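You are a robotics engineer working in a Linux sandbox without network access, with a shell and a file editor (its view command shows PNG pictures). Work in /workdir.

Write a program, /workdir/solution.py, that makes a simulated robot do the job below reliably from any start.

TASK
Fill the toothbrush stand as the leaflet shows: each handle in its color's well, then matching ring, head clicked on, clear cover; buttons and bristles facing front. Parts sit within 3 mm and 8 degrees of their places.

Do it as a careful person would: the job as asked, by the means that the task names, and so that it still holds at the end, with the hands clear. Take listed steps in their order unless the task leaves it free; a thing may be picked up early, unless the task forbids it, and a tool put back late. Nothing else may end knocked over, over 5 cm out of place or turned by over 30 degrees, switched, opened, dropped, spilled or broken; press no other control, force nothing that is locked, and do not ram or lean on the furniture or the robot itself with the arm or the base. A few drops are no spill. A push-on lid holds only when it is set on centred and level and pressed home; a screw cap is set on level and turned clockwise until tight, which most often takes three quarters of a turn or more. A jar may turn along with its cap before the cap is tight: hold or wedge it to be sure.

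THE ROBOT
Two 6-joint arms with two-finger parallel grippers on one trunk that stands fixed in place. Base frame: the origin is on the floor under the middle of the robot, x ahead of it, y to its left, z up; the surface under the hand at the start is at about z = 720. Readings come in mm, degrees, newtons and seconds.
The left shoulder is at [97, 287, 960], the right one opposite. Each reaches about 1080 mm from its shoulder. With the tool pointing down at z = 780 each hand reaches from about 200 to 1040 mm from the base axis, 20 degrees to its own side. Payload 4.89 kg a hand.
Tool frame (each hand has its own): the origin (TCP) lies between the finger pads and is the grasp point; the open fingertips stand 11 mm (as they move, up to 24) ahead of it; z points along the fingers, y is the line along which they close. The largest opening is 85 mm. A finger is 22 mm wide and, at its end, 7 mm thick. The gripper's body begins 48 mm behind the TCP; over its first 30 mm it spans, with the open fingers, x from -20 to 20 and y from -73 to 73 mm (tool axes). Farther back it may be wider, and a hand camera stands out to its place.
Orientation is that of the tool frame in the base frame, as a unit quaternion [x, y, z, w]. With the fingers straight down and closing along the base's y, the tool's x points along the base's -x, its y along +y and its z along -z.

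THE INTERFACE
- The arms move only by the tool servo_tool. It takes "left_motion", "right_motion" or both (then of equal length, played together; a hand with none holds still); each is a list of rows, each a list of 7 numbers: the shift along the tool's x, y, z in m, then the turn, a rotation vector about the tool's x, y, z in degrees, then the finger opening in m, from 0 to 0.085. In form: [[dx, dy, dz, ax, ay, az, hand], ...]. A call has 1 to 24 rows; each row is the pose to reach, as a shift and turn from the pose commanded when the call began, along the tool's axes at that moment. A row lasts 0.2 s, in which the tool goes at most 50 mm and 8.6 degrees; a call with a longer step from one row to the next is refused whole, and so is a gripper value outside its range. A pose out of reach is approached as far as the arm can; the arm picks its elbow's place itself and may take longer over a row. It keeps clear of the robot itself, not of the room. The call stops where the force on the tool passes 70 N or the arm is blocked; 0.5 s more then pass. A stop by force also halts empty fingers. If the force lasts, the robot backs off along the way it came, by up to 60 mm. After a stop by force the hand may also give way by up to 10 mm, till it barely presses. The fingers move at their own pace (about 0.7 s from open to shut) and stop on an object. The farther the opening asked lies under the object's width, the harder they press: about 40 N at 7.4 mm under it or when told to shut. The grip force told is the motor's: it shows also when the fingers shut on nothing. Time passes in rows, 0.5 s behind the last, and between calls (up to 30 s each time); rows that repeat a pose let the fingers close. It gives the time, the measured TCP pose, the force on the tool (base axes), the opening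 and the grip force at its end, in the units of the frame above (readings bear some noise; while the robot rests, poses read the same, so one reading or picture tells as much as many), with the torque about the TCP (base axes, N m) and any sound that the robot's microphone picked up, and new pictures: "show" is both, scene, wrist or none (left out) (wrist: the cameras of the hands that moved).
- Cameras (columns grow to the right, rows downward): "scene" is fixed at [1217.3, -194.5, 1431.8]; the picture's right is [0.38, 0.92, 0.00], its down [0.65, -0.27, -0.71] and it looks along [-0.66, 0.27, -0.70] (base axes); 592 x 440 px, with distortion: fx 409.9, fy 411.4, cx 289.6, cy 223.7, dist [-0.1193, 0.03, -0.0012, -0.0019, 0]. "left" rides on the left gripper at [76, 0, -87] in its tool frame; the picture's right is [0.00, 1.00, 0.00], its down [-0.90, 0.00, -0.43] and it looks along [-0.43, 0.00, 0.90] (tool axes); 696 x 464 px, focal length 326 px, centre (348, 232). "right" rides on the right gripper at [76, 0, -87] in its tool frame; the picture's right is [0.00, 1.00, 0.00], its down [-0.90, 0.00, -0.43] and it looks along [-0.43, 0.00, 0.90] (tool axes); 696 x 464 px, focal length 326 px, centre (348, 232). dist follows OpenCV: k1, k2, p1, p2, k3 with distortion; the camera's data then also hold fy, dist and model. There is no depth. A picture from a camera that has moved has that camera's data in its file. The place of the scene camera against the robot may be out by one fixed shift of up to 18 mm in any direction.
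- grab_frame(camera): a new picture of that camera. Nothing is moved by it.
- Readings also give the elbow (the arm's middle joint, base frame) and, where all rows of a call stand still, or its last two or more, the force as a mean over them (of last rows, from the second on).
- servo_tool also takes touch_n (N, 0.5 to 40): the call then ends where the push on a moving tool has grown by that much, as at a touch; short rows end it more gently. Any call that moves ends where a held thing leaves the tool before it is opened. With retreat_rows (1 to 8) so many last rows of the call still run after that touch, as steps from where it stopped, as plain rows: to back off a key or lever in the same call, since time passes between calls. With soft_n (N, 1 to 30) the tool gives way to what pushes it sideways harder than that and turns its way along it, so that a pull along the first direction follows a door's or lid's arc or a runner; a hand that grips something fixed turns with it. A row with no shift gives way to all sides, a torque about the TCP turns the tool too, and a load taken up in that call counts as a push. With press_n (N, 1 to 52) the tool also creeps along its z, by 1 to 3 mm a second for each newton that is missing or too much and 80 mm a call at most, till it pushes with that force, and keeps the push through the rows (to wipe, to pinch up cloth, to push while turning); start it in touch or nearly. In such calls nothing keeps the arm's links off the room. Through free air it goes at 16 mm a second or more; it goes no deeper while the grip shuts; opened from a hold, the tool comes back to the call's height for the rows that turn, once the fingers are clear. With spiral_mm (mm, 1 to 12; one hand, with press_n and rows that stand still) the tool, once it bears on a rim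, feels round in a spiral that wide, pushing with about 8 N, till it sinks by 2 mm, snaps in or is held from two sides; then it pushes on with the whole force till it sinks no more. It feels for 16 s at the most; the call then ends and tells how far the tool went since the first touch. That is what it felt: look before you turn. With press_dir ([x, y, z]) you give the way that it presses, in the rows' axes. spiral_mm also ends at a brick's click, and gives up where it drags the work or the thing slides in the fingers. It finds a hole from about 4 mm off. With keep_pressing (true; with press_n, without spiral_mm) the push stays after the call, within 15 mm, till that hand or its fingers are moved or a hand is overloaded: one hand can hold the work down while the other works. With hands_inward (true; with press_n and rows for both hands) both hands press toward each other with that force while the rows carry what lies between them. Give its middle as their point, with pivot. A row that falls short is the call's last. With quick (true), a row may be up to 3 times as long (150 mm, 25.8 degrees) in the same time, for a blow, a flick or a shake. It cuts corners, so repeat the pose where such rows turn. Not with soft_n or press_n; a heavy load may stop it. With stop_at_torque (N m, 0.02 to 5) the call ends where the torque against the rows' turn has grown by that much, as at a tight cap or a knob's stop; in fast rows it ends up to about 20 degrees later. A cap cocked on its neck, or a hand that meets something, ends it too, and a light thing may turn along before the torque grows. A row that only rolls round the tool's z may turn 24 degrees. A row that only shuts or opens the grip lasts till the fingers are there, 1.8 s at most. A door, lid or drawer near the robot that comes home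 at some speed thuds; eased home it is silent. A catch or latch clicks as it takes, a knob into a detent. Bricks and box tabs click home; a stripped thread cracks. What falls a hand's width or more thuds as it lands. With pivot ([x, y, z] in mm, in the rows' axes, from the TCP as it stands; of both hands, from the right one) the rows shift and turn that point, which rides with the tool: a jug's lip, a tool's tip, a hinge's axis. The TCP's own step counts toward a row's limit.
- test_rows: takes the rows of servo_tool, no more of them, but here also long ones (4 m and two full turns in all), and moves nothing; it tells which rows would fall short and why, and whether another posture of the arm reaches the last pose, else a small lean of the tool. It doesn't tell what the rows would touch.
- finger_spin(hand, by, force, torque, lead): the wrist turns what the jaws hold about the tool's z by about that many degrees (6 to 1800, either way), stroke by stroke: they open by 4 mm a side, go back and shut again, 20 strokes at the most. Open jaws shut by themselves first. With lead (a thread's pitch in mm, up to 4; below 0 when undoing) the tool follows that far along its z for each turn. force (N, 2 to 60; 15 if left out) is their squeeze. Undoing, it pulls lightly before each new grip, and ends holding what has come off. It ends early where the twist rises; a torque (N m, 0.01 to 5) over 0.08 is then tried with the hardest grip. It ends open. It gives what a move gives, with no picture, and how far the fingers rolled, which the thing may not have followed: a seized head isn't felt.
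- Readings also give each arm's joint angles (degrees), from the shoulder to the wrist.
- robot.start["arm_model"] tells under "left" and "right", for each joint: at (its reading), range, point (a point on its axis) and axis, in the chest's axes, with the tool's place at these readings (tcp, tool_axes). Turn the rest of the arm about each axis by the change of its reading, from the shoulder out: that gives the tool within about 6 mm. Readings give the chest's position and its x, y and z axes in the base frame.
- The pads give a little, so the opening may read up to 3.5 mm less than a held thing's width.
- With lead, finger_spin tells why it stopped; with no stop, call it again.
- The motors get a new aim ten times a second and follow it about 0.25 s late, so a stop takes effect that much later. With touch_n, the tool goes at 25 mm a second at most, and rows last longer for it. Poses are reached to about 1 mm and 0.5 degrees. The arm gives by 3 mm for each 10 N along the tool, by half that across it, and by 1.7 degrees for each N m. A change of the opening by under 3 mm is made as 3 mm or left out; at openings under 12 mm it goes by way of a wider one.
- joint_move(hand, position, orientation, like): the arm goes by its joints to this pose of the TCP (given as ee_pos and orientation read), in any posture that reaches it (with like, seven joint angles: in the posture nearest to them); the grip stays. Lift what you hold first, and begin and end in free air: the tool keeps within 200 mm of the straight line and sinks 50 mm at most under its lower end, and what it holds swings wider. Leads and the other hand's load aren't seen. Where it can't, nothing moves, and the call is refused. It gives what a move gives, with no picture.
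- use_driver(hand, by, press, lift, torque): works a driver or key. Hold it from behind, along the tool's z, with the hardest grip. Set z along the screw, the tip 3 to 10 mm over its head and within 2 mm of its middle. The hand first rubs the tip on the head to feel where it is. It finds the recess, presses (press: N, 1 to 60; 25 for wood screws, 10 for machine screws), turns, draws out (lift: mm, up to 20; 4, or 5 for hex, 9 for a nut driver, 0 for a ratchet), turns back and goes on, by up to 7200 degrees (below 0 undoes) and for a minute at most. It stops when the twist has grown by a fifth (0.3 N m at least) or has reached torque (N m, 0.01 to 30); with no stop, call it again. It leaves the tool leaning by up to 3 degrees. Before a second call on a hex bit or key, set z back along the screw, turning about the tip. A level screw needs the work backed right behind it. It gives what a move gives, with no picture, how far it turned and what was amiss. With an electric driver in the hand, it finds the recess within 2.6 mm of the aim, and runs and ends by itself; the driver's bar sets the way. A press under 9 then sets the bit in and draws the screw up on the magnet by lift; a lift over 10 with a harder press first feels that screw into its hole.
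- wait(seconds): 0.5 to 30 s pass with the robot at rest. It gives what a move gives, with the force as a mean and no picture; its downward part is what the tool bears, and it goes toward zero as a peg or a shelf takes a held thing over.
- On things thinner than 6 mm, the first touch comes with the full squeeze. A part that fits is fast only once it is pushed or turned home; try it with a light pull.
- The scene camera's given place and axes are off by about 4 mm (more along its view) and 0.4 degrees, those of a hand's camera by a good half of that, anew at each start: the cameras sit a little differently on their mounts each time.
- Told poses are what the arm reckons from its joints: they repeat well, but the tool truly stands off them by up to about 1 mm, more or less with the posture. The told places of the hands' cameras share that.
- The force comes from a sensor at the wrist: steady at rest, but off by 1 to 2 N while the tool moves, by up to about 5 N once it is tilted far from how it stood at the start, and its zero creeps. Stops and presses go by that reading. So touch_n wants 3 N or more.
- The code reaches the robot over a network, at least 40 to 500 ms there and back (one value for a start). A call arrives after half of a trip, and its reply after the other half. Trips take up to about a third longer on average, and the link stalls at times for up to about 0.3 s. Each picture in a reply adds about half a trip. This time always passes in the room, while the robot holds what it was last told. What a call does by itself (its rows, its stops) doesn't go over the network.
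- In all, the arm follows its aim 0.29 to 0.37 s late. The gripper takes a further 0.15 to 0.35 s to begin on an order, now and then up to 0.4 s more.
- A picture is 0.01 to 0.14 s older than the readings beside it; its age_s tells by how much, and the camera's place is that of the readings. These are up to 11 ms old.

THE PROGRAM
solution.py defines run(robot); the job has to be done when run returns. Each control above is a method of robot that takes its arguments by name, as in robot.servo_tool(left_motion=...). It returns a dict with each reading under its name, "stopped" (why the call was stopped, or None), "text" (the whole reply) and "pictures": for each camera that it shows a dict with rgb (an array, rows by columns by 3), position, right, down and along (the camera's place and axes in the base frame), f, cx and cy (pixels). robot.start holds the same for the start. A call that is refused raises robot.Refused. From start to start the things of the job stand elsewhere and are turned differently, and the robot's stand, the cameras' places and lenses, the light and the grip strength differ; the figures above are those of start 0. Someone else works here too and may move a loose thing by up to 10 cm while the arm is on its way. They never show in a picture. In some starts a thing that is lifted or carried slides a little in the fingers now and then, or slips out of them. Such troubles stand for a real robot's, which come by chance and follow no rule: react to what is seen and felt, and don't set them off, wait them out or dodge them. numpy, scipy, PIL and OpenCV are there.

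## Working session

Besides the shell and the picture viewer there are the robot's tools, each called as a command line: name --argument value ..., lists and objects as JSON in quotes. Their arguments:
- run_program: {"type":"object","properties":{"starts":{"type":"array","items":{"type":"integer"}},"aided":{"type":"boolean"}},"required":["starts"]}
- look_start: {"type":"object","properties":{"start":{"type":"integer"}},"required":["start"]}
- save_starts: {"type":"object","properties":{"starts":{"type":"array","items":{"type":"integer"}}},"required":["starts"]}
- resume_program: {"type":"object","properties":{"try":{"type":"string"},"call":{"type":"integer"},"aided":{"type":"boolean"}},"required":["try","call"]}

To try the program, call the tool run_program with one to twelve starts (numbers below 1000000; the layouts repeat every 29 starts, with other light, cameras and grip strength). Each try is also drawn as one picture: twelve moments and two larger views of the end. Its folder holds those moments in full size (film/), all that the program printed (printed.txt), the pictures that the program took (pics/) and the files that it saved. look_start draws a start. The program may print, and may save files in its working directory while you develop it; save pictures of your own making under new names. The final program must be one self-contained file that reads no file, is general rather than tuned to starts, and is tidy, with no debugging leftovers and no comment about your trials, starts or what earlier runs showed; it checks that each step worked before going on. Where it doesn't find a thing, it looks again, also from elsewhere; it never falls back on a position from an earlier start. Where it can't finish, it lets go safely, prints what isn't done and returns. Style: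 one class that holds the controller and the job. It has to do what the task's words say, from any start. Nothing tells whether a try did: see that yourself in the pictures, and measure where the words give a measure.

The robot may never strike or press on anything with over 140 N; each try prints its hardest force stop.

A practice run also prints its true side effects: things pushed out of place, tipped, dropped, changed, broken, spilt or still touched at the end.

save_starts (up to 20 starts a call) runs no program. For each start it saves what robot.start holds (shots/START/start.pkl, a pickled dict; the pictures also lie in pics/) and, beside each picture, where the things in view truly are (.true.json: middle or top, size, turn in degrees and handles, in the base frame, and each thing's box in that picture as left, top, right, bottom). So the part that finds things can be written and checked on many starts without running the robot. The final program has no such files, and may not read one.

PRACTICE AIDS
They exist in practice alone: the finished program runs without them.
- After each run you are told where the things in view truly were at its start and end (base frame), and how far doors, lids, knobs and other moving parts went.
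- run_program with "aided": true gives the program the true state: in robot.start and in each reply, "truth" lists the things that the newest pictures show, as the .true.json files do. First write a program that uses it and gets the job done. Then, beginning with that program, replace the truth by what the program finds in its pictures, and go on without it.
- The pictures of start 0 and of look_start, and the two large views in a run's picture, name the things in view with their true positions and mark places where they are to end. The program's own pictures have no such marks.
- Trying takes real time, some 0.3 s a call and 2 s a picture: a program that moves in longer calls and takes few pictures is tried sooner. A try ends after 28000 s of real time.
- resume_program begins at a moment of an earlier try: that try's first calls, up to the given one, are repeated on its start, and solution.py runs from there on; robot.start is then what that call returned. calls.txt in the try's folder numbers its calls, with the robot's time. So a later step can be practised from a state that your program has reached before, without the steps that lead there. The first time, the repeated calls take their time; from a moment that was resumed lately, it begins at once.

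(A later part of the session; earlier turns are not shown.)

```bash
cd /workdir && cat src/30_parts.py src/35_fit.py
```

```text
# ---------------------------------------------------------------- finding things

def climb(score, guesses, spread, rounds=9):
    """The row of values with the highest score, by a shrinking search round the best guesses."""
    noise = np.random.default_rng(0)
    for count in range(rounds + 1):
        scores = score(guesses)
        best = guesses[np.argsort(-scores)[:max(2, 24 - 5 * count)]]
        guesses = np.vstack([best, np.repeat(best, 480 // len(best), axis=0)])
        guesses[len(best):] += noise.normal(size=guesses[len(best):].shape) * spread * 0.72 ** count
    return best[0], scores.max()


def seen_share(views, masks, points):
    """For each mask (one image a view), how much of it the views have at these points."""
    total, count = 0.0, 1.0
    for view, mask in zip(views, masks):
        pixels = project(view, points)
        free = sample(view.free, pixels)
        total, count = total + sample(mask, pixels) * free, count + free
    return total / count


def find_leaflet(views, stand):
    """The leaflet that leans behind the board, as a solid."""
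    lean = np.radians(LEAFLET_LEAN)
    rim = [(x, 0.0, 0.0, -1.0) for x in np.linspace(-200, 200, 13)]
    rim += [(side * LEAFLET_WIDTH / 2, up, side, 0.0) for side in (-1, 1) for up in range(10, 200, 30)]
    rim, paper = np.array(rim), [mask_of(view, "paper") for view in views]

    def frames(values):
        across, back = level(values[:, 2]), level(values[:, 2] + 90)
        slope = np.sin(lean) * back + np.cos(lean) * UP
        feet = np.column_stack([values[:, :2], np.full(len(values), TABLE)])
        return stand.origin + feet @ stand.axes.T, stand.axes @ np.stack([across, slope], -1)

    def score(values):
        feet, axes = frames(values)
        inside, outside = (
            seen_share(views, paper, feet[:, None] + np.vstack(
                [rim[:, :2] + side * gap * rim[:, 2:] for gap in (4, 12, 30)]) @ axes.transpose(0, 2, 1))
            for side in (-1, 1))
        return (inside - outside).mean(1)

    guesses = np.array(list(product(range(-300, 301, 40), range(100, 321, 20), range(-32, 33, 8))), float)
    best, plain = climb(score, guesses, np.array([20.0, 10.0, 4.0]))
    (foot,), (axes,) = frames(best[None])
    axes = np.column_stack([axes, np.cross(*axes.T)])
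    half = np.array([LEAFLET_WIDTH / 2 + 2, LEAFLET_LENGTH / 2, 95])
    return box(foot + axes @ (0, half[1], 1.5 - half[2]), axes, half) if plain > 0.15 else None


def likeness(views, kind, look, middles, axes):
    """How well bodies of this kind, with these middles and axes, match the views."""
    length, radius = BODIES[kind]
    along, around = np.array([(s, t) for s in (-0.9, -0.45, 0, 0.45, 0.9) for t in (90, -90)]
                             + [(s, t + 90 - 90 * s) for s in (-1, 1) for t in (-50, 0, 50)]).T
    spine = middles[:, None] + (along * length / 2)[:, None] * axes[:, None]
    total, count = 0.0, 0.0
    for view in views:
        sight = unit(middles - view.position)
        side = unit(np.cross(axes, sight) + 1e-7)
        lengthwise = np.cos(np.radians(around))[:, None] * np.cross(sight, side)[:, None]
        sideways = np.sin(np.radians(around))[:, None] * side[:, None]
        rim = spine + radius * (abs(dot(axes, sight))[:, None, None] * lengthwise + sideways)
        margins = max(1, radius / 8) * np.array([-1.6, -3.4, 2.2, 5.0])[:, None, None, None]
        pixels = project(view, rim + margins * (lengthwise + sideways))
        mask, free = sample(mask_of(view, look), pixels), sample(view.free, pixels).min(0)
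        total += dot(mask[:2].mean(0) * (1 - 0.75 * mask[2:].mean(0)), free) / len(along)
        count += free.mean(1)
    return total / (count + 0.8)


def support_under(stand, points):
    """The height of the table, the mat, the stand's top or a well's floor under these points."""
    x, y, _ = np.moveaxis((points - stand.origin) @ stand.axes, -1, 0)
    in_well = np.hypot(abs(abs(x) - 62) - 31, y) < 8
    on_stand = (abs(x) < 134) & (abs(y) < 34)
    on_board = (abs(x - BOARD_MIDDLE[0]) < BOARD_HALF[0]) & (abs(y - BOARD_MIDDLE[1]) < BOARD_HALF[1])
    return stand.origin[2] + np.select([in_well, on_stand, on_board], [WELL_FLOOR, 0, MAT], TABLE)


def height_over(stand, kind, middles, axes):
    """How far bodies with these middles and axes float over what lies under their lowest point."""
    length, radius = BODIES[kind]
    rise = axes[..., 2:]
    lowest = middles - np.sign(rise) * axes * length / 2 - radius * unit(UP - rise * axes)
    return lowest[..., 2] - support_under(stand, np.where(abs(rise) > 0.95, middles, lowest))


def bodies_near(views, stand, kind, colour, spots, solids):
    """The upright and the fallen body near these spots that best match the views, if they do; the
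    likelier one first."""
    length, radius = BODIES[kind]

    def rested(values):
        middles, axes = values[:, :3] * (1, 1, 0), unit(values[:, 3:])
        middles[:, 2] = values[:, 2] - height_over(stand, kind, middles, axes)
        return middles, axes

    def score(values):
        middles, axes = rested(values)
        room = least_gap(middles[:, None], np.array([min(length / 2, radius) - 3]), solids, 1)
        return (room > 0) * likeness(views, kind, colour or kind, middles, axes) - abs(values[:, 2]) / 100

    found = []
    fallen = np.vstack([level(np.arange(0, 180, 15.0)), unit(level(np.arange(0, 360, 30.0)) + 0.6 * UP)])
    for leans, sway in (([UP], 0.0), (fallen, 0.09)):
        guesses = np.array([[x, y, 0, *lean] for x, y, _ in spots for lean in leans])
        best, match = climb(score, guesses, np.r_[[4 + length * sway] * 2, 20 * sway, [1.5 * sway] * 3])
        (middle,), (axis,) = rested(best[None])
        axis = axis * np.copysign(1, axis[2])
        part = Record(kind=kind, colour=colour, foot=middle - axis * length / 2, axes=frame_of(axis))
        if match > LEAST_MATCH and (tilt_of(part) > 15 or not sway):
            found.append((match - 0.02 * bool(sway), part))
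    return [part for _, part in sorted(found, key=lambda each: -each[0])]


def find_parts(views, stand, wanted, known, solids):
    """Searches the space over the table for parts of these kinds and colours. What the solids, the
    known parts and each part found take up or hide is left out of the further search."""
    xs, ys = np.arange(-480, 481, VOXEL), np.arange(-380, 341, VOXEL)
    places = np.stack([grid_of(stand, xs, ys, TABLE + up) for up in np.arange(4, 110, VOXEL)], 2)
    votes, found, taken = {}, [], []
    for look in {colour or kind for kind, colour in wanted}:
        wider = np.ones((17, 17) if look == "head" else (41, 41), np.uint8)
        narrow = [cv2.morphologyEx(mask_of(view, look), cv2.MORPH_TOPHAT, wider) for view in views]
        votes[look] = seen_share(views, narrow, places)

    def leave_out(parts, solids=()):
        for view, part in product(views, parts):
            shade(view, part, view.free, 0)
        for solid in [*solids, *solids_of(*parts)]:
            gap = 7.0 if solid.round else 1.0
            near = (abs(places - solid.middle) < abs(solid.axes) @ solid.half + gap).all(-1)
            near[near] = distance_to(solid, places[near]) < gap
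            for vote in votes.values():
                vote[near] = 0
            taken.append(solid)

    leave_out(known, solids)
    for kind, colour in wanted:
        (length, radius), vote = BODIES[kind], votes[colour or kind]
        crowd = ndimage.gaussian_filter(vote ** 3, (radius + length / 8) / 2.5 / VOXEL)
        spots = places[tuple(peaks_of(crowd * (vote > 0.15), 40, 4).T)]
        bodies = bodies_near(views, stand, kind, colour, spots, taken) if len(spots) else []
        if bodies:
            part, share = best_fit(views, bodies, False, [], stand)
            part = part if share > FAIR else bodies[0]
            part.share = share  # DEV
            found.append(part)
            leave_out([part])
    return found


# ---------------------------------------------------------------- measuring a part

def end_for_end(part):
    return carried(Record(kind=part.kind, colour=part.colour, foot=BODIES[part.kind][0] * UP,
                          axes=turn((180, 0, 0))), part.foot, part.axes)


def turned(part, angle):
    return Record(**{**vars(part), "axes": part.axes @ turn(angle * UP)})


def raised(part, height):
    return carried(part, height * UP, np.eye(3))


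def likened(body, part):
    """The body with its ends and its front as the part has them."""
    body = body if body.axes[:, 2] @ part.axes[:, 2] > -0.5 else end_for_end(body)
    return turned(body, heading_of(part.axes[:, 0] @ body.axes))


def panel_seen(views, handle):
    """How well the handle's white panel and collar lie where this pose has them."""
    marks = np.array([(angle, z, weight) for z in range(47, 100, 6)
                      for angle, weight in ((-42, 1.5), (-18, -1), (0, -1), (18, -1), (42, 1.5))]
                     + [(0, z, 1) for z in range(14, 35, 4)], float)
    outward = level(marks[:, 0]) @ handle.axes.T
    points, score = handle.foot + 13.5 * outward + marks[:, 1:2] * handle.axes[:, 2], 0.0
    for view in views:
        pixels = project(view, points)
        shown = sample(view.free, pixels) * ramp(dot(unit(view.position - points), outward), 0.15, 0.4)
        score += (marks[:, 2] * shown) @ (sample(mask_of(view, handle.colour), pixels) - 0.6)
        score += 15 * sample(mask_of(view, "head"), project(view, handle.foot + 119 * handle.axes[:, 2]))
    return score


def faced(views, handles):
    """The one of these poses, turned about its axis, that best shows the handle's panel; if the
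    views don't show it, the least turned one that faces away from them."""
    def facing(handle):
        middle = handle.foot + 70 * handle.axes[:, 2]
        return max(0.45, *(unit(view.position - middle) @ handle.axes[:, 0] for view in views))

    angles = sorted(range(-180, 180, 6), key=abs)
    handle, angle = max(product(handles, angles), key=lambda pose: panel_seen(views, turned(*pose)))
    if panel_seen(views, turned(handle, angle)) > panel_seen(views, turned(handle, angle + 180)) + 6:
        return turned(handle, angle)
    return min((turned(handle, angle) for angle in angles), key=facing)


def face_rays(view, part, height, radii):
    """The view's colours along rays over the part's cross section at this height."""
    local = radii[:, None] * level(np.arange(0, 360, 10.0))[:, None] + height * UP
    pixels = project(view, part.foot + local @ part.axes.T)
    return sample(view.rgb, pixels)[sample(view.free, pixels).min(1) > 0.99]


def rim_seen(views, cover):
    """How plainly the bright rim of a cover's open end shows at this pose's foot."""
    rays = np.vstack([face_rays(view, cover, 1.5, np.arange(6, 13.6, 0.5)) for view in views]).mean(-1)
    return np.median(rays[:, 9:].max(1) - np.median(rays[:, :7], axis=1)) if len(rays) else 0.0


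def bore_reversed(views, ring):
    """Above zero if the ring's bore, which is wider at its foot, shows that it lies the other way."""
    radii, score = np.arange(3.6, 8.3, 0.2), 0.0
    for view in views:
        facing = unit(view.position - ring.foot) @ ring.axes[:, 2]
        rays = face_rays(view, ring, 8.0 * (facing > 0), radii)
        if len(rays) and abs(facing) > 0.4:
            slopes = np.linalg.norm(np.diff(rays, axis=1), axis=-1) ** 4 + 1e-6
            score += facing * (np.mean(slopes @ (radii[1:] - 0.1) / slopes.sum(1)) - MEAN_BORE)
    return score


def ring_shown(views, ring):
    """From 0 to 1, how well the most slanting view shows a ring at this height round its shaft:
    the near side of its top has its colour, and its bore has not."""
    view = max(views, key=lambda view: angle_between(view.position - ring.foot, UP))
    near = heading_of(view.position - ring.foot)
    top, bore = (sample(mask_of(view, ring.colour), project(view, ring.foot + 8 * UP + points))
                 for points in (8.5 * level(near + np.arange(-20, 21, 10)), 3.5 * level(np.arange(0, 360, 30))))
    return max(top.mean() - np.percentile(bore, 30), 0)


def shade(view, part, image, value=1):
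    """Paints the part's silhouette into the image and gives the rims of its convex pieces."""
    around = level(np.arange(5, 360, 10.0))
    pieces = [np.vstack([r * around + (x, 0, z) for z, r, x in profile])
              for profile in PROFILES[part.kind]]
    for back, front, half, low, high in BRUSH if part.kind == "head" else ():
        oval = half * around[:, [2, 0, 1]] + np.where(around[:, 1:2] > 0, high - half, low + half) * UP
        pieces.append(np.vstack([oval + (back, 0, 0), oval + (front, 0, 0)]))
    rims = []
    for piece in pieces:
        pixels = project(view, part.foot + piece @ part.axes.T)
        order = cv2.convexHull(np.float32(pixels), clockwise=True, returnPoints=False)[:, 0]
        cv2.fillConvexPoly(image, np.int32(8 * pixels[order]), value, shift=3)
        rims.append((piece[np.r_[order, order[0]]], pixels[np.r_[order, order[0]]]))
    return rims


def outline_edges(view, part, hidden, solids, reach):
    """Where the view has the part's outline, and the sides of a handle's white panel."""
    own, local, tangents = np.zeros_like(view.free), [], []
    for corners, pixels in shade(view, part, own):
        run = np.r_[0, np.cumsum(np.linalg.norm(np.diff(pixels, axis=0), axis=1))]
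        at = np.interp(np.linspace(0, run[-1], min(int(run[-1] / 2.5), 250) + 1, endpoint=False),
                       run, np.arange(len(run)))
        legs = np.minimum(at.astype(int), len(run) - 2)
        along = np.diff(corners, axis=0)[legs]
        outside = (pixels[legs] + (at - legs)[:, None] * np.diff(pixels, axis=0)[legs]
                   + 2.5 * unit(np.diff(pixels, axis=0)[legs])[:, ::-1] * (-1, 1))
        bare = sample(own, outside) < 0.5
        local.append((corners[legs] + (at - legs)[:, None] * along)[bare])
        tangents.append(unit(along)[bare])
    for side in (-1, 1) if part.kind == "handle" else ():
        outward = level(side * PANEL_EDGE)
        points = 13.5 * outward + np.arange(48, 96, 1.5)[:, None] * UP
        facing = unit(view.position - part.foot - points @ part.axes.T) @ part.axes @ outward
        local.append(points[facing > 0.25])
        tangents.append(np.tile(-side * UP, (len(local[-1]), 1)))
    local, tangents = np.vstack(local), np.vstack(tangents)
    points = part.foot + local @ part.axes.T
    shown = ((least_gap(points[:, None], np.zeros(1), solids, 0) > -3)
             & (sample(hidden, project(view, points)) < 0.1))
    look = part.colour or {"head": "brush", "cover": "cover"}[part.kind]
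    return edges_near(view, look, part.foot, part.axes, local[shown], tangents[shown], reach)


def fit_part(views, part, slack, others=(), stand=None):
    """The part moved onto its outline in the views, and the share of the outline that is met.

    The slack: how far it may be off sideways, in height, in its lean and in its turn. With the
    stand given, a fallen part is set on what lies under it.
    """
    middle, solids = BODIES[part.kind][0] / 2 * UP, board_solids(stand) if stand else []
    hidden = [np.zeros_like(view.free) for view in views]
    for (view, image), other in product(zip(views, hidden), others):
        if other.foot @ view.axes[:, 2] > view.position @ view.axes[:, 2]:
            shade(view, other, image)

    def pose_at(values):
        axes = part.axes @ turn(values[3:])
        return part.foot + part.axes @ middle + values[:3] - axes @ middle, axes

    def posed(foot, axes):
        return Record(kind=part.kind, colour=part.colour, foot=foot, axes=axes)

    def edges_at(foot, axes, reach):
        return [outline_edges(view, posed(foot, axes), image, solids, reach)
                for view, image in zip(views, hidden)]

    sideways, upward, lean, spin = slack
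    slack = np.array([sideways, sideways, upward, lean, lean, spin * (part.kind in FRONTED)])
    values, met, share = fit_edges(pose_at, edges_at, slack, (9, 5, 3, 2))
    foot, axes = pose_at(values)
    if stand and 10 < angle_between(axes[:, 2], UP) < 170:
        gap = height_over(stand, part.kind, foot + axes @ middle, axes[:, 2])
        foot = foot - gap * (abs(gap) < 5) * UP
    return posed(foot, axes), share * (met > 12)


def measured(views, rough, seated, others, stand):
    """The exact pose of a part that lies about so, with its ends and its front told apart, and
    the share of its outline that is met."""
    def fitted(start):
        return fit_part(views, start, slack, others, stand)

    if seated and rough.kind == "ring":
        return rough, ring_shown(views, rough)
    upright = tilt_of(rough) < 10 or tilt_of(rough) > 170
    slack = (1.5, 2, 0.7, 15) if seated else (3, 0.2, 0.05, 15) if upright else (3, 3, 8, 15)
    ends = [end for end in (rough, end_for_end(rough)) if tilt_of(end) < 115]
    if rough.kind == "head":
        rough, _ = max((fitted(turned(end, angle)) for end in ends for angle in range(0, 360, 60)),
                       key=lambda fit: fit[1])
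    elif rough.kind == "handle":
        rough = faced(views, ends)
    part, share = fitted(rough)
    if not seated and (part.kind == "ring" and bore_reversed(views, part) > 0.02 or part.kind == "cover"
                       and rim_seen(views, end_for_end(part)) > rim_seen(views, part) + 10 * upright):
        return fitted(end_for_end(part))
    return part, share


def best_fit(views, guesses, seated, others, stand):
    """The best of the poses measured from these guesses, with its share; an upright one is favoured."""
    favour = 0.25 if guesses[0].kind == "ring" else 0.05
    return max((measured(views, guess, seated, others, stand) for guess in guesses),
               key=lambda fit: fit[1] + favour * (abs(fit[0].axes[2, 2]) > 0.9999))


def held_fit(view, part):
    """The pose of a part in the fingers, where it may have slid down, with its share."""
    firm = fit_part([view], part, (0.4, 0.6, 0.3, 0.1))
    slid = max((fit_part([view], raised(part, -drop), (0.6, 2, 1, 3)) for drop in range(0, 31, 5)),
               key=lambda fit: fit[1])
    return slid if slid[1] > firm[1] + 0.08 else firm
```

```bash
cd /workdir && cat src/40_grips.py && sed -n 1,330p src/50_class.py
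```

```text
# ---------------------------------------------------------------- choosing a grip

def spread_for(kind):
    """The opening with which the fingers go round a part."""
    return KINDS[kind].width + 15


def setting_steps(goal):
    """The heights and openings that the hand goes through when it sets a part at this goal."""
    kind, top = KINDS[goal.kind], goal.entry + 25
    low = (7.0 if goal.well else 2.5) * (goal.kind == "ring")
    return [(low, kind.width, False), (top, kind.width, False)] + [
        (low + height, kind.width + 7, True) for height in (0, 0.25 * top, 0.6 * top, max(top, kind.lift))]


def way_costs(hand, part, positions, axes, steps, fixed, loose):
    """What speaks against each grip, given in the part's frame, on the upright way to the part.

    steps are heights over the grip, each with the opening there and whether the part is clear
    of the fingers. A grip that is out of reach or meets something costs infinitely much, and one
    like a grip that has gone wrong before costs more.
    """
    positions, axes = part.foot + positions @ part.axes.T, part.axes @ axes
    lean = angle_between(axes[..., 2], -UP)
    costs, room = np.where(lean < 63, 0.3 * lean + 0.006 * lean ** 2, np.inf), np.full(len(axes), 12.0)
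    for position, orientation in hand.mishaps:
        costs += MISHAP_COST * ((np.linalg.norm(positions - position, axis=1) < 25)
                                & (np.sum(axes * orientation, axis=(1, 2)) > 2.8))
    for height, opening, apart in steps:
        alive = np.flatnonzero(np.isfinite(costs))
        if len(alive) == 0:
            break
        joints = arm_joints(hand.base, hand.inward, positions[alive] + height * UP, axes[alive])
        balls = hand_balls(opening)
        room[alive] = np.minimum(room[alive], clearance(hand, joints, balls, loose, 12))
        gaps = clearance(hand, joints, balls, fixed + (solids_of(part) if apart else []), 0)
        costs[alive] += np.where((gaps < 0) | (room[alive] < 0), np.inf, 0.005 * abs(joints[:, 5]))
    return costs + 0.3 * (12 - np.maximum(room, 0)) ** 2


def best_plan(hand, part, goal, fixed, loose, worst):
    """The cheapest way for the hand to take the part and set it at the goal; None if none is
    cheaper than worst. The goal is turned about its axis if it is free to, or has to be."""
    kind, best = KINDS[part.kind], None
    slanted = [each.axes[2] for each in (part, goal) if abs(each.axes[2, 2]) < 0.98]
    headings = np.arange(0, 360, 15.0) + (heading_of(slanted[0]) if slanted else SHANK_FLAT * (part.kind == "head"))
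    askew = 90 - abs(abs(wrap(headings)) - 90)
    true = np.diag((abs(askew - SHANK_FLAT) < 4) | (part.kind != "head"))
    turn_costs = np.zeros(true.shape)
    if part.kind in FRONTED:
        turn_costs += (np.interp(askew, *zip(*kind.askew.items())) + 12 * (abs(wrap(headings)) < 90))[:, None]
        turn_costs += WRONG_TURN_COST * (~true * bool(goal.well) + (tilt_of(goal) > 45) * (1 - np.eye(len(true))))
    spread, tip = spread_for(part.kind), fingertip(kind.width)
    taking = [(0, kind.width, False)] + [(kind.lift * share, spread, True) for share in (1, 0, 0.2, 0.5)]
    for (a, spot), (b, depth), shift in product(enumerate(kind.spots), enumerate(kind.depths), kind.shifts):
        for tilt in sorted(np.arange(-180, 180, 7.5), key=lambda t: abs(abs(t) - tilt_of(goal))):
            base = 10 * a + 12 * b + 1.5 * abs(shift)
            least = [abs(abs(tilt) - tilt_of(each)) for each in (part, goal)]
            if max(least) > 62 or base + sum(0.3 * t + 0.006 * t * t for t in least) > worst:
                continue
            axes = pointing(headings, tilt)
            positions = spot * UP + axes @ (shift, 0, depth - tip)
            takes = way_costs(hand, part, positions, axes, taking, fixed, loose)
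            if takes.min() + base > worst:
                continue
            sets = way_costs(hand, goal, positions, axes, setting_steps(goal), fixed, loose)
            costs = base + takes[:, None] + sets + turn_costs
            i, j = np.unravel_index(np.argmin(costs), costs.shape)
            if costs[i, j] < worst:
                worst = costs[i, j]
                best = Record(hand=hand, goal=turned(goal, headings[j] - headings[i]), cost=worst,
                              position=positions[i], axes=axes[i], true=true[i, j])
    return best


# ---------------------------------------------------------------- the controller and the job

class StandFiller:
    """Finds the stand and the parts with the cameras and puts the parts together."""

    def __init__(self, robot):
        self.robot = robot
        self.state = dict(robot.start)
        self.hands = [
            Record(name=name, inward=INWARD[name], opening=85.0, error=np.zeros(6),
                   base=np.add(self.state["chest position"], model["point"][0]),
                   tones=PLAIN_TONES, stand=None, mishaps=[])
            for name, model in self.state["arm_model"].items()]
        self.hand = self.hands[0]
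        self.held = None
        self.stand = None
        self.leaflet = None
        self.loose = []
        self.stacks = {colour: [] for colour in COLOURS}
        self.snapped = False
        self.clicked = set()
        self.surveys = 0

    # ------------------------------------------------------------ moving

    def reading(self, name, hand=None):
        return np.array(self.state[f"{(hand or self.hand).name}_{name}"], float)

    def pose(self, hand=None):
        return (self.reading("ee_pos", hand),
                Rotation.from_quat(self.reading("orientation", hand)).as_matrix())

    def joints(self, hand):
        return joints_for(hand, *self.pose(hand))

    def partner(self, hand):
        return self.hands[hand is self.hands[0]]

    def play(self, rows, **options):
        """Plays rows of shifts and turns; False if they were refused or stopped."""
        rows = [[*np.divide(row[:3], 1000), *row[3:], self.hand.opening / 1000] for row in rows]
        try:
            reply = self.robot.servo_tool(**{f"{self.hand.name}_motion": np.array(rows).tolist()}, **options)
        except self.robot.Refused:
            return False
        self.state.update(reply)
        self.snapped |= "snap" in str(reply.get("heard"))
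        return not reply["stopped"]

    def follow(self, poses, step=45.0, **options):
        """Takes the tool through these poses in straight legs; False if it was stopped on the way."""
        way = [self.pose()]
        for position, axes in poses:
            here, frame = way[-1]
            spin = turn_between(frame, axes)
            count = int(max(np.linalg.norm(position - here) / step, np.linalg.norm(spin) / 7.5)) + 1
            way += [(here + share * (position - here), frame @ turn(share * spin))
                    for share in np.arange(1, count + 1) / count]
        way = way[1:] + way[-1:]
        while way:
            here, frame = self.pose()
            rows = []
            for position, axes in way[:24]:
                spin = turn_between(frame, axes)
                if rows and np.linalg.norm(spin) > 120:
                    break
                rows.append([*(position - here) @ frame, *spin])
            del way[:len(rows)]
            if not self.play(rows, **options):
                return False
        return True

    def move(self, position, axes=None, step=25.0, **options):
        return self.follow([(position, self.pose()[1] if axes is None else axes)], step, **options)

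    def rise(self, height, **options):
        return self.move(self.pose()[0] + height * UP, **options)

    def settle(self, position, axes, within=0.35):
        """Moves to a pose in free air and corrects what the arm misses it by."""
        for _ in range(4):
            here, frame = self.pose()
            if (np.linalg.norm(here - position) < within
                    and np.linalg.norm(turn_between(frame, axes)) < 0.8 * within):
                break
            if not self.move(position, axes):
                return False
        return np.linalg.norm(self.pose()[0] - position) < 2 + within

    def set_fingers(self, opening):
        """Opens or shuts the fingers and tells their width."""
        self.hand.opening = float(opening)
        self.play([[0.0] * 6] * 2)
        return float(self.reading("grip_width"))

    # ------------------------------------------------------------ keeping clear

    def furniture(self):
        """The robot's trunk, the table and the board."""
        solids = [box((10, 0, 750), np.eye(3), (140, 565, 50))]
        solids += [rod(hand.base - 160 * UP, UP, 230, 80) for hand in self.hands]
        return solids + (board_solids(self.stand) if self.stand else [])

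    def parts(self, but=None):
        """The parts that are known and not in the hand."""
        return [part for part in sum(self.stacks.values(), self.loose) if part is not but]

    def fixtures(self):
        return board_solids(self.stand) + ([self.leaflet] if self.leaflet else [])

    def things(self, but=None):
        """The board with what stands on and round it, as solids."""
        return self.fixtures() + solids_of(*self.parts(but))

    def obstacles(self):
        """All that the working hand has to keep clear of, the other arm included."""
        other = self.partner(self.hand)
        solids = arm_solids(other, *self.pose(other)) + self.furniture() + solids_of(*self.parts())
        if self.leaflet:
            return solids + [self.leaflet]
        if self.stand:
            return solids + [box(self.on_stand(0, 370, 0), self.stand.axes, (900, 220, 225)),
                             box(self.on_stand(0, 0, 0), self.stand.axes, (900, 900, 110))]
        return solids + [box((700, 0, ROUGH_TABLE), np.eye(3), (900, 1500, 275))]

    def route(self, goal):
        """Joint values that lead to the goal clear of everything, lifting the arm as needed."""
        start, goal = np.clip([self.joints(self.hand), goal], JOINT_LOW + 0.1, JOINT_HIGH - 0.1)
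        balls, solids = hand_balls(self.hand.opening, self.held), self.obstacles()
        raising = np.array([0.0, -1, 0, 0, 0, 0])
        best, least = None, 0.0
        for first, last in sorted(product((0, 4, 9, 15, 24, 36), repeat=2), key=sum):
            path = joint_path(self.hand, [start, start + first * raising, goal + last * raising, goal])
            gaps, steps = clearance(self.hand, path, balls, solids, TRAVEL_GAP), np.arange(len(path))
            gaps[steps <= first] += max(1 - gaps[0], 0)
            wanted = np.minimum(gaps[0] + 1.5 * steps, gaps[-1] + 1.5 * steps[::-1])
            spare = (gaps / np.clip(wanted, 0.1, TRAVEL_GAP))[1:].min()
            if spare > least:
                best, least = path, spare
            if spare > 0.95:
                break
        return best

    def travel(self, position, axes, within=1.5):
        """Takes the tool to a pose by a clear way; False if there is none."""
        hand = self.hand
        goal = joints_for(hand, position, axes)
        path = self.route(goal) if in_range(goal, 5) else None
        if path is None:
            return False
        chain = arm_chain(hand.base, hand.inward, np.vstack([path[2::2], goal]))
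        return self.follow(zip(chain.position, chain.axes)) and self.settle(position, axes, within)

    def parking(self, hand):
        """The pose in which a hand waits, lifted and swung aside from the stand."""
        toward = heading_of(self.stand.origin - hand.base) if self.stand else hand.inward * 35
        heading = np.clip(toward - hand.inward * 65, -70, 70)
        return hand.base + 480 * level(heading) + 200 * UP, pointing(heading)

    def park(self):
        return self.travel(*self.parking(self.hand), 8)

    def work_with(self, hand):
        if hand is not self.hand:
            self.park()
            self.hand, self.stand = hand, hand.stand or self.stand

    # ------------------------------------------------------------ looking

    def on_stand(self, x, y, z):
        return self.stand.origin + self.stand.axes @ (x, y, z)

    def look(self):
        """A new picture of the working hand's camera, with the fingers masked out."""
        hand = self.hand
        view = view_of(self.robot.grab_frame(camera=hand.name)["pictures"][hand.name], hand.tones)
        remount(view, hand.error)
        view.tool = self.pose()
        hide_hand(view, self.reading("grip_width"))
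        return view

    def look_from(self, eye, target, heading=None, subject=None):
        """A picture of the target from as near to the eye point as the arm gets, or None."""
        hand, wanted = self.hand, unit(eye - target)
        sides = [wanted] + [unit(level(around) * np.tan(np.radians(lean)) + UP)
                            for lean in range(5, 70, 10) for around in range(0, 360, 15)]
        side, scale, roll = np.array(list(product(range(len(sides)), (1, 1.25, 1.6), range(0, 360, 20)))).T
        rays = target + np.array(sides)[:, None] * np.arange(30, 200, 12.0)[:, None]
        screens = solids_of(*self.beside(subject)) if subject else []
        screened = least_gap(rays, np.zeros(rays.shape[1]), screens, 18)[side.astype(int)] < 18
        sides = np.array(sides)[side.astype(int)]
        axes = frame_of(-sides, -level(roll)) @ turn((0, 14, 0))
        positions = target + sides * np.linalg.norm(eye - target) * scale[:, None] - axes @ CAMERA_PLACE
        joints = arm_joints(hand.base, hand.inward, positions, axes)
        costs = angle_between(sides, wanted) + 50 * (scale - 1) + 45 * screened + (
            0.04 * abs(joints - self.joints(hand)).sum(1) if heading is None else 0.2 * abs(wrap(roll - heading)))
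        usable = np.flatnonzero(in_range(joints) & (axes[:, 2, 2] < -0.6))
        balls, solids = hand_balls(hand.opening, self.held), self.obstacles()
        for batch in np.array_split(usable[np.argsort(costs[usable])], len(usable) // 100 + 1)[:20]:
            for index in batch[clearance(hand, joints[batch], balls, solids, 15) >= 15][:1]:
                if self.travel(positions[index], axes[index], 8):
                    return self.look()
        return None

    def find_stand(self):
        """Finds the stand roughly: in the first pictures, else in new ones from elsewhere."""
        views = [view_of(picture) for picture in self.state["pictures"].values()]
        stand = spot_stand(views, 0.13)
        for self.hand in self.hands:
            self.move(self.pose()[0] * (1, 1, 0) + (ROUGH_TABLE + 380) * UP)
        for swing, hand in product((0, 35, -35), self.hands):
            if stand is None:
                self.work_with(hand)
                heading = hand.inward * (15 + swing)
                target = hand.base + 650 * level(heading) - 200 * UP
                view = self.look_from(target - 200 * level(heading) + 480 * UP, target, heading)
                stand = view and spot_stand([view], 0.09)
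        self.stand = stand
        return stand is not None

    def over_stand(self, height):
        """Joint values that point the tool at the stand from this far, as upright as may be; or None."""
        hand = self.hand
        axes = np.array([pointing(heading_of(self.stand.origin - hand.base), tilt) for tilt in range(0, 50, 5)])
        joints = arm_joints(hand.base, hand.inward, self.stand.origin - height * axes[..., 2], axes)
        return next(iter(joints[in_range(joints) & (joints[:, 2] > 25)]), None)

    def feel_stand(self):
        """The height of the stand's top where the fingertips touch it, or None."""
        joints = self.over_stand(150)
        chain = arm_chain(self.hand.base, self.hand.inward, joints[None])
        start, axes = chain.position[0], chain.axes[0]
        self.set_fingers(14)
        if not self.travel(start, axes):
            return None
        corners = np.array(list(product((-11, 11), (-14, 14), [fingertip(14)]))) @ axes.T
        touching = self.stand.origin - corners[np.argmin(corners[:, 2])] * UP - corners.mean(0) * (1, 1, 0)
        felt = self.move(touching + 15 * UP, touch_n=8) and not self.move(touching - 16 * UP, step=2, touch_n=4)
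        position, axes = self.pose()
        self.move(start)
        self.set_fingers(85)
        return position[2] + corners[:, 2].min() if felt else None

    def calibrate(self):
        """Fits the working hand's camera, and the stand as that hand has it, to pictures between
        which only the wrist rolls, and to a touch."""
        hand, views = self.hand, []
        for height, rolls in ((270, (-120, 0, 120)), (150, (120, 0, -120))):
            joints = self.over_stand(height)
            for roll in rolls if joints is not None else ():
                chain = arm_chain(hand.base, hand.inward, np.r_[joints[:5], roll][None])
                if self.travel(chain.position[0], chain.axes[0], 8):
                    views.append(self.look())
        stand = spot_stand(views, 0.06)
        if not stand or len(views) < 4:
            return
        hand.tones = tones_of(views, stand)
        for view in views:
            balance(view, hand.tones)
        stand = fit_stand(views, stand, (20, 20, 20, 10), MOUNTING_SLACK)
        if not stand:
            return
        self.stand, other = stand, self.partner(hand).stand
        height = self.feel_stand() or other and other.origin[2]
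        if height:
            stand.origin[2] = height
            stand = fit_stand(views, stand, (5, 5, 0, 2), MOUNTING_SLACK) or stand
            self.stand, hand.stand, hand.error = stand, stand, stand.error

    def track_stand(self, views):
        """If the stand has been shifted, shifts what is known of it and of the parts in it."""
        old, slack = self.hand.stand, (10, 10, 0, 3)
        new = fit_stand(views, old, slack)
        if not new:
            new = spot_stand(views, 0.06)
            new = new and fit_stand(views, Record(origin=np.r_[new.origin[:2], old.origin[2]], axes=new.axes), slack)
        if new and max(np.linalg.norm(new.origin - old.origin), 2 * angle_between(new.axes[0], old.axes[0])) > 2.5:
            axes = new.axes @ old.axes.T
            shift = new.origin - axes @ old.origin
            for stand in [hand.stand for hand in self.hands if hand.stand]:
                stand.origin, stand.axes = shift + axes @ stand.origin, axes @ stand.axes
            for stack in self.stacks.values():
                stack[:] = [carried(part, shift, axes) for part in stack]

    def survey(self):
        """Looks at the whole table, from other sides each time, and finds the parts not yet seated."""
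        swing = (0, 70, -70, 180)[self.surveys % 4]
        self.surveys += 1
        self.set_fingers(85)
        views = []
        for eye, aim, heading in SURVEY:
            target = self.on_stand(*aim, MAT)
            views.append(self.look_from(target + turn(swing * UP) @ (self.on_stand(*eye) - target), target,
                                        heading_of(self.stand.axes[:, 0]) + heading + swing))
        views = [view for view in views if view]
        if views:
            self.track_stand(views)
            self.leaflet = find_leaflet(views, self.stand) or self.leaflet
            wanted = [(kind, colour if kind in NAMED else None)
                      for kind in ("handle", "cover", "head", "ring") for colour in COLOURS
                      if all(part.kind != kind for part in self.stacks[colour])]
            self.loose = []
            self.loose = find_parts(views, self.stand, wanted, self.parts(), self.fixtures())

    def close_views(self, part):
        """Two near pictures of a part."""
        kind = KINDS[part.kind]
        target = part.foot + kind.eye * part.axes[:, 2]
        facing = self.hand.base - target
        if 10 < tilt_of(part) < 170:
            facing = part.axes[:, 2] * np.copysign(1, part.axes[2, 2])
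        elif part.kind in FRONTED:
            facing = part.axes[:, 0] if part.kind == "handle" else -self.stand.axes[:, 1]
        distance = 165 + BODIES[part.kind][0] / 3
        views = [self.look_from(target + distance * unit(
            level(heading_of(facing) + around) * np.tan(np.radians(lean)) + UP), target, subject=part)
            for around, lean in kind.sights]
        return [view for view in views if view]

    def well_at(self, part):
        """The colour of the well in or over which the part is, or None."""
        return next((colour for colour, x in WELL_X.items()
                     if np.linalg.norm((self.on_stand(x, 0, 0) - part.foot)[:2]) < 10), None)

    def beside(self, part):
        """The known parts other than this one and those that it sits on."""
        well = self.well_at(part)
        return [other for other in self.parts(but=part) if not well or self.well_at(other) != well]
```

```bash
cd /workdir && sed -n 330,670p src/50_class.py
```

```text
        return [other for other in self.parts(but=part) if not well or self.well_at(other) != well]

    def measure(self, part):
        """Goes near a part and notes its exact pose; False if it isn't about there."""
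        seated, views = bool(self.well_at(part)), []
        for _ in range(3):
            views += self.close_views(part)
            if not views:
                return False
            guesses = [raised(part, height) for height in (0, *KINDS[part.kind].snags * seated)]
            if not seated:
                spots = part.foot + part.axes[:, 2] * BODIES[part.kind][0] / 2 + [
                    (x, y, 0) for x, y in product(range(-21, 22, 7), repeat=2)]
                guesses += [likened(body, part) for body in bodies_near(
                    views, self.stand, part.kind, part.colour, spots, self.things(but=part))]
            found, share = best_fit(views, guesses, seated, self.beside(part), self.stand)
            if share < FAIR:
                return False
            well_seen = part.kind != "handle" or angle_between(found.axes[:, 0], part.axes[:, 0]) < 35
            part.foot, part.axes = found.foot, found.axes
            if well_seen:
                break
        return True

    # ------------------------------------------------------------ taking and setting down

    def seat_for(self, kind, well):
        """Where a part of this kind belongs: in the well, or on the handle that stands in it."""
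        stack, seat = self.stacks[well], KINDS[kind].seat
        foot = self.on_stand(WELL_X[well], 0, WELL_FLOOR + seat)
        if stack:
            foot[:2] = (stack[0].foot + seat * stack[0].axes[:, 2])[:2]
        return Record(kind=kind, colour=well if kind in NAMED else None, well=well, foot=foot,
                      axes=self.stand.axes @ turn(-90 * UP), entry=KINDS[kind].entry, drop=KINDS[kind].drop)

    def rests_for(self, part):
        """Free places on the mat where the part can be stood or laid, to be taken with another grip."""
        length, radius, things = SHAPES[part.kind][-1][1], SHAPES[part.kind][0][2], self.things(but=part)[2:]
        places = grid_of(self.stand, np.arange(-270, 271, 15.0), np.arange(-150, -69, 10.0), MAT).reshape(-1, 3)
        merit = (least_gap(places[:, None] + 10 * UP, np.zeros(1), things, 55)
                 - 0.04 * np.linalg.norm(places - (part.foot + self.stand.origin) / 2, axis=1))
        lying = turn((90 - tilt_of(part)) * level(heading_of(part.axes[:, 2]) + 90)) @ part.axes
        rests = []
        for _ in range(4):
            place = places[np.argmax(merit)]
            merit[np.linalg.norm(places - place, axis=1) < 90] = -np.inf
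            poses = [(place + radius * UP - axes[:, 2] * length / 2, axes)
                     for axes in turn(np.arange(0, 360, 45)[:, None] * UP) @ lying]
            for foot, axes in [(place, np.eye(3))] + poses:
                spine = foot + np.linspace(0, length, 15)[:, None] * axes[:, 2]
                if (least_gap(spine[None], np.full(15, radius), things, 5)[0] >= 5
                        and np.ptp(support_under(self.stand, spine)) == 0):
                    rests.append(Record(kind=part.kind, colour=part.colour, well=None, foot=foot, axes=axes,
                                        entry=12.0, drop=np.inf))
        return rests

    def plan(self, part, goal, worst=2 * WRONG_TURN_COST, placed=None):
        """The best grip of either hand that brings the part, as it is or as it will be placed, to
        the goal; None if none is cheaper than worst."""
        fixed, loose, best = self.furniture(), [self.leaflet] if self.leaflet else [], None
        for other in self.parts(but=part):
            (fixed if goal.well and self.well_at(other) == goal.well else loose).extend(solids_of(other))
        for hand in sorted(self.hands, key=lambda hand: hand is not self.hand):
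            extra = CHANGE_OF_HAND_COST * (hand is not self.hand)
            waiting = arm_solids(self.partner(hand), *self.parking(self.partner(hand)))
            plan = hand.stand and best_plan(hand, placed or part, goal, fixed + waiting, loose, worst - extra)
            if plan:
                plan.cost += extra
                best, worst = plan, plan.cost
        return best

    def plan_for(self, part, seat):
        """The grip that brings the part to its seat, or else to a rest from which it gets there."""
        best = self.plan(part, seat)
        worst = 3 * WRONG_TURN_COST if best is None else best.cost - REST_COST
        for rest in self.rests_for(part):
            if worst < 2 * REST_COST and best:
                break
            first = self.plan(part, rest, worst - 50)
            second = first and self.plan(part, seat, worst - first.cost, first.goal)
            if second:
                best, worst = first, first.cost + second.cost
        return best

    def holds(self, kind):
        kind = KINDS[kind]
        return kind.squeeze + 1 < self.reading("grip_width") < kind.width + 3

    def hold_as(self, part):
        position, axes = self.pose()
        self.held = carried(part, -position @ axes, axes.T)

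    def grip(self, part, plan):
        """Grips the part; False if it isn't where it was or isn't gripped."""
        kind = KINDS[part.kind]
        self.set_fingers(spread_for(part.kind))
        if not self.travel(part.foot + part.axes @ plan.position + kind.lift * UP, part.axes @ plan.axes):
            return False
        seen, share = fit_part([self.look()], part, (0.5, 0.05, 0.02, 0.1), self.beside(part), self.stand)
        if share < FAIR and not self.well_at(part) or np.linalg.norm(seen.foot - part.foot) > 3:
            return False
        position, axes = seen.foot + seen.axes @ plan.position, seen.axes @ plan.axes
        clear = self.move(position + 5 * UP, axes, touch_n=7) and self.settle(position + 5 * UP, axes)
        if clear and not self.move(position, axes, touch_n=5):
            self.rise(1.5)
        if clear:
            self.set_fingers(kind.squeeze)
        if not (clear and self.holds(part.kind)):
            self.set_fingers(spread_for(part.kind))
            self.rise(kind.lift)
            return False
        self.hold_as(seen)
        self.held.foot[1] = 0.0
        self.held.axes = frame_of(unit(self.held.axes[:, 2] * (1, 0, 1)), self.held.axes[:, 0])
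        return True

    def release(self, lift=0.0):
        """Opens the fingers and lifts them clear."""
        kind, self.held = KINDS[self.held.kind], None
        self.set_fingers(kind.width + 7)
        self.rise(max(lift, kind.lift))

    def tool_for(self, goal):
        """The tool's pose that has the held part at the goal."""
        axes = goal.axes @ self.held.axes.T
        return goal.foot - axes @ self.held.foot, axes

    def push(self):
        return self.reading("contact_force")[2]

    def aim(self, goal):
        """From one picture over the goal: how the part sits in the fingers, and where its seat is."""
        view, held = self.look(), carried(self.held, *self.pose())
        if held.kind in ("handle", "cover"):
            held, share = held_fit(view, held)
            if share > FAIR:
                self.hold_as(held)
        if not goal.well:
            return
        self.track_stand([view])
        stack = self.stacks[goal.well]
        if stack:
            handle, share = fit_part([view], stack[0], (0.5, 0.05, 0.02, 0.1), self.parts(but=stack[0]) + [held],
                                     self.stand)
            stack[0] = handle if share > FAIR else stack[0]
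            goal.foot = self.seat_for(goal.kind, goal.well).foot
        else:
            stand = fit_stand([view], self.stand, (1, 1, 0, 0.1)) or self.stand
            goal.foot = stand.origin + stand.axes @ (WELL_X[goal.well], 0, WELL_FLOOR)

    def height_at(self, goal):
        """How high over the goal the held part is."""
        return self.pose()[0][2] - self.tool_for(goal)[0][2]

    def lower(self, goal, bottom):
        """Lowers the held part till it touches; from a rim it is lifted and tried a little aside."""
        position, axes = self.tool_for(goal)
        over = position + (goal.entry + 6) * UP
        if not (self.move(over, axes, touch_n=7) and self.settle(over, axes)):
            return
        touch = 9 if goal.kind == "handle" else 5
        self.move(position + bottom * UP, axes, step=5, touch_n=touch)
        for aside, around in product((1.5, 3), (90, 270, 30, 210, 150, 330)):
            if not (goal.drop < self.height_at(goal) < goal.entry + 4 and self.holds(goal.kind)):
                break
            self.rise(7)
            spot = position + aside * level(heading_of(axes[:, 1]) + around)
            self.follow([(spot + height * UP, axes) for height in (self.height_at(goal), bottom)], 5, touch_n=touch)

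    def nudge(self, height):
        self.play([[*(height * UP) @ self.pose()[1], 0, 0, 0]] * 2)

    def click(self, goal):
        """Presses the held head down its shaft till it snaps, and eases off."""
        for _ in range(16):
            if self.snapped or self.push() > 55 or self.height_at(goal) < -8:
                break
            self.nudge(-3 if self.push() < 40 else -1.5)
        for _ in range(8):
            if self.push() > 5:
                self.nudge(self.push() / 3)
        if self.snapped:
            self.clicked.add(goal.well)

    def put(self, goal, true=True):
        """Carries the held part to the goal and leaves it there; False if it doesn't get there.

        A head is pressed home only if it is turned true; else it is left loose on its shaft.
        """
        on_shaft, self.snapped, top = goal.kind == "head" and goal.well, False, goal.entry + 25
        for _ in range(3):
            position, axes = self.tool_for(goal)
            if not (self.holds(goal.kind) and self.travel(position + top * UP, axes) and self.holds(goal.kind)):
                break
            self.aim(goal)
            if np.linalg.norm(self.tool_for(goal)[0] - position) > 10:
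                continue
            self.lower(goal, goal.drop - 2 if on_shaft and not true else -4)
            if self.height_at(goal) < goal.drop and self.holds(goal.kind):
                if on_shaft and true:
                    self.click(goal)
                self.loose.append(raised(goal, 0))
                self.release(top)
                return True
            self.rise(top - self.height_at(goal))
        return False

    def set_aside(self):
        """Stands the held part on a free place, or else leaves it on what lies under it; False if
        it has left the fingers."""
        spins = turn(np.arange(0, 360, 15.0)[:, None] * UP)
        positions, axes = spins @ (-self.held.foot @ self.held.axes), spins @ self.held.axes.T
        for rest in self.rests_for(carried(self.held, *self.pose())):
            if not self.holds(rest.kind):
                return False
            costs = way_costs(self.hand, rest, positions, axes, setting_steps(rest), self.furniture(),
                              self.things()[2:])
            rest.axes = rest.axes @ spins[np.argmin(costs)]
            if np.isfinite(costs.min()) and self.put(rest):
                return True
        if not self.holds(self.held.kind):
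            return False
        self.rise(self.on_stand(0, 0, TABLE)[2] - self.pose()[0][2], touch_n=4)
        self.loose.append(carried(self.held, *self.pose()))
        self.release(100)
        return True

    def carry(self, part, plan):
        """Takes the part to the plan's goal, or aside if it won't go there. Gives the part as it
        is left, or None if it has slipped from the fingers."""
        if not self.grip(part, plan):
            self.hand.mishaps.append((part.foot + part.axes @ plan.position, part.axes @ plan.axes))
            return part
        kind = KINDS[part.kind]
        self.loose = [other for other in self.loose if other is not part]
        self.rise(20, step=10)
        self.rise(max(kind.lift, bool(self.well_at(part)) * (kind.entry + 25)) - 20)
        if self.put(plan.goal, plan.true):
            return self.loose[-1]
        self.hand.mishaps.append(self.tool_for(plan.goal))
        if self.set_aside():
            return self.loose[-1]
        self.held = None
        return None

    # ------------------------------------------------------------ the job

    def turn_of(self, part):
        """How far a part that has a front is turned from the stand's front."""
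        return wrap(heading_of(part.axes[:, 0]) - heading_of(-self.stand.axes[:, 1])) * (part.kind in FRONTED)

    def sits_right(self, part, seat, turn_allowed):
        """Whether a measured part is on its seat, upright, and turned by no more than is allowed."""
        off = part.foot - seat.foot
        return (max(np.linalg.norm(off[:2]), abs(off[2])) < CLOSE_ENOUGH and tilt_of(part) < UPRIGHT_ENOUGH
                and abs(self.turn_of(part)) < turn_allowed)

    def face_front(self, well):
        """Turns the handle in its well, by the head if that is on, till both face front."""
        fronted = [part for part in self.stacks[well] if part.kind in FRONTED]
        for _ in range(3):
            error = np.mean([self.turn_of(part) for part in fronted])
            part, goal = fronted[-1], self.seat_for(fronted[-1].kind, well)
            goal.foot, goal.axes = part.foot, turn(-error * UP) @ part.axes
            plan = abs(error) > TRUE_ENOUGH and self.plan(part, goal, WRONG_TURN_COST)
            if not plan:
                break
            self.work_with(plan.hand)
            if self.grip(part, plan):
                self.move(*self.tool_for(goal))
                self.release()
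            for part in fronted:
                self.measure(part)

    def choose(self, seat, shunned):
        """The nearest loose part for a seat, other than at the shunned places; or None."""
        fitting = [part for part in self.loose if (part.kind, part.colour) == (seat.kind, seat.colour)
                   and all(np.linalg.norm(part.foot - place) > 20 for place in shunned)]
        return min(fitting, key=lambda part: np.linalg.norm((part.foot - seat.foot)[:2]), default=None)

    def fill(self, kind, well):
        """Gets a part of this kind onto its seat at this well, and sees that it sits right."""
        part, shunned, searches = None, [], 0
        for _ in range(14):
            seat = self.seat_for(kind, well)
            part = part or self.choose(seat, shunned)
            if part is None or not self.measure(part):
                part, searches = None, searches + 1
                if searches > 4:
                    break
                self.survey()
            elif self.sits_right(part, seat, 20) or kind == "head" and well in self.clicked:
                self.loose = [other for other in self.loose if other is not part]
                self.stacks[well].append(part)
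                if kind == "ring":
                    self.measure(self.stacks[well][0])
                if kind != "cover":
                    self.face_front(well)
                break
            else:
                plan = self.plan_for(part, seat)
                if plan is None:
                    shunned.append(part.foot)
                    part = None
                elif plan.hand is not self.hand:
                    self.work_with(plan.hand)
                else:
                    part = self.carry(part, plan)
                    if part is None:
                        self.survey()

    def run(self):
        if self.find_stand():
            self.hand = min(self.hands, key=lambda hand: np.linalg.norm(self.on_stand(0, -100, 0) - hand.base))
            for hand in 2 * [self.partner(self.hand), self.hand]:
                if not hand.stand:
                    self.work_with(hand)
                    self.calibrate()
        ready = [hand for hand in self.hands if hand.stand]
        if not ready:
            print("Nothing is done: the stand was not found.")
            return
        self.work_with(self.hand if self.hand.stand else ready[0])
        self.survey()
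        for (count, kind), well in product(enumerate(KINDS), 2 * COLOURS):
            if len(self.stacks[well]) == count:
                self.fill(kind, well)
        self.park()
        for well, stack in self.stacks.items():
            for count, kind in enumerate(KINDS):
                if count >= len(stack) or not self.sits_right(stack[count], self.seat_for(kind, well), TURN_ALLOWED):
                    print(f"Not done: the {kind} at the {well} well.")


def run(robot):
    StandFiller(robot).run()
```

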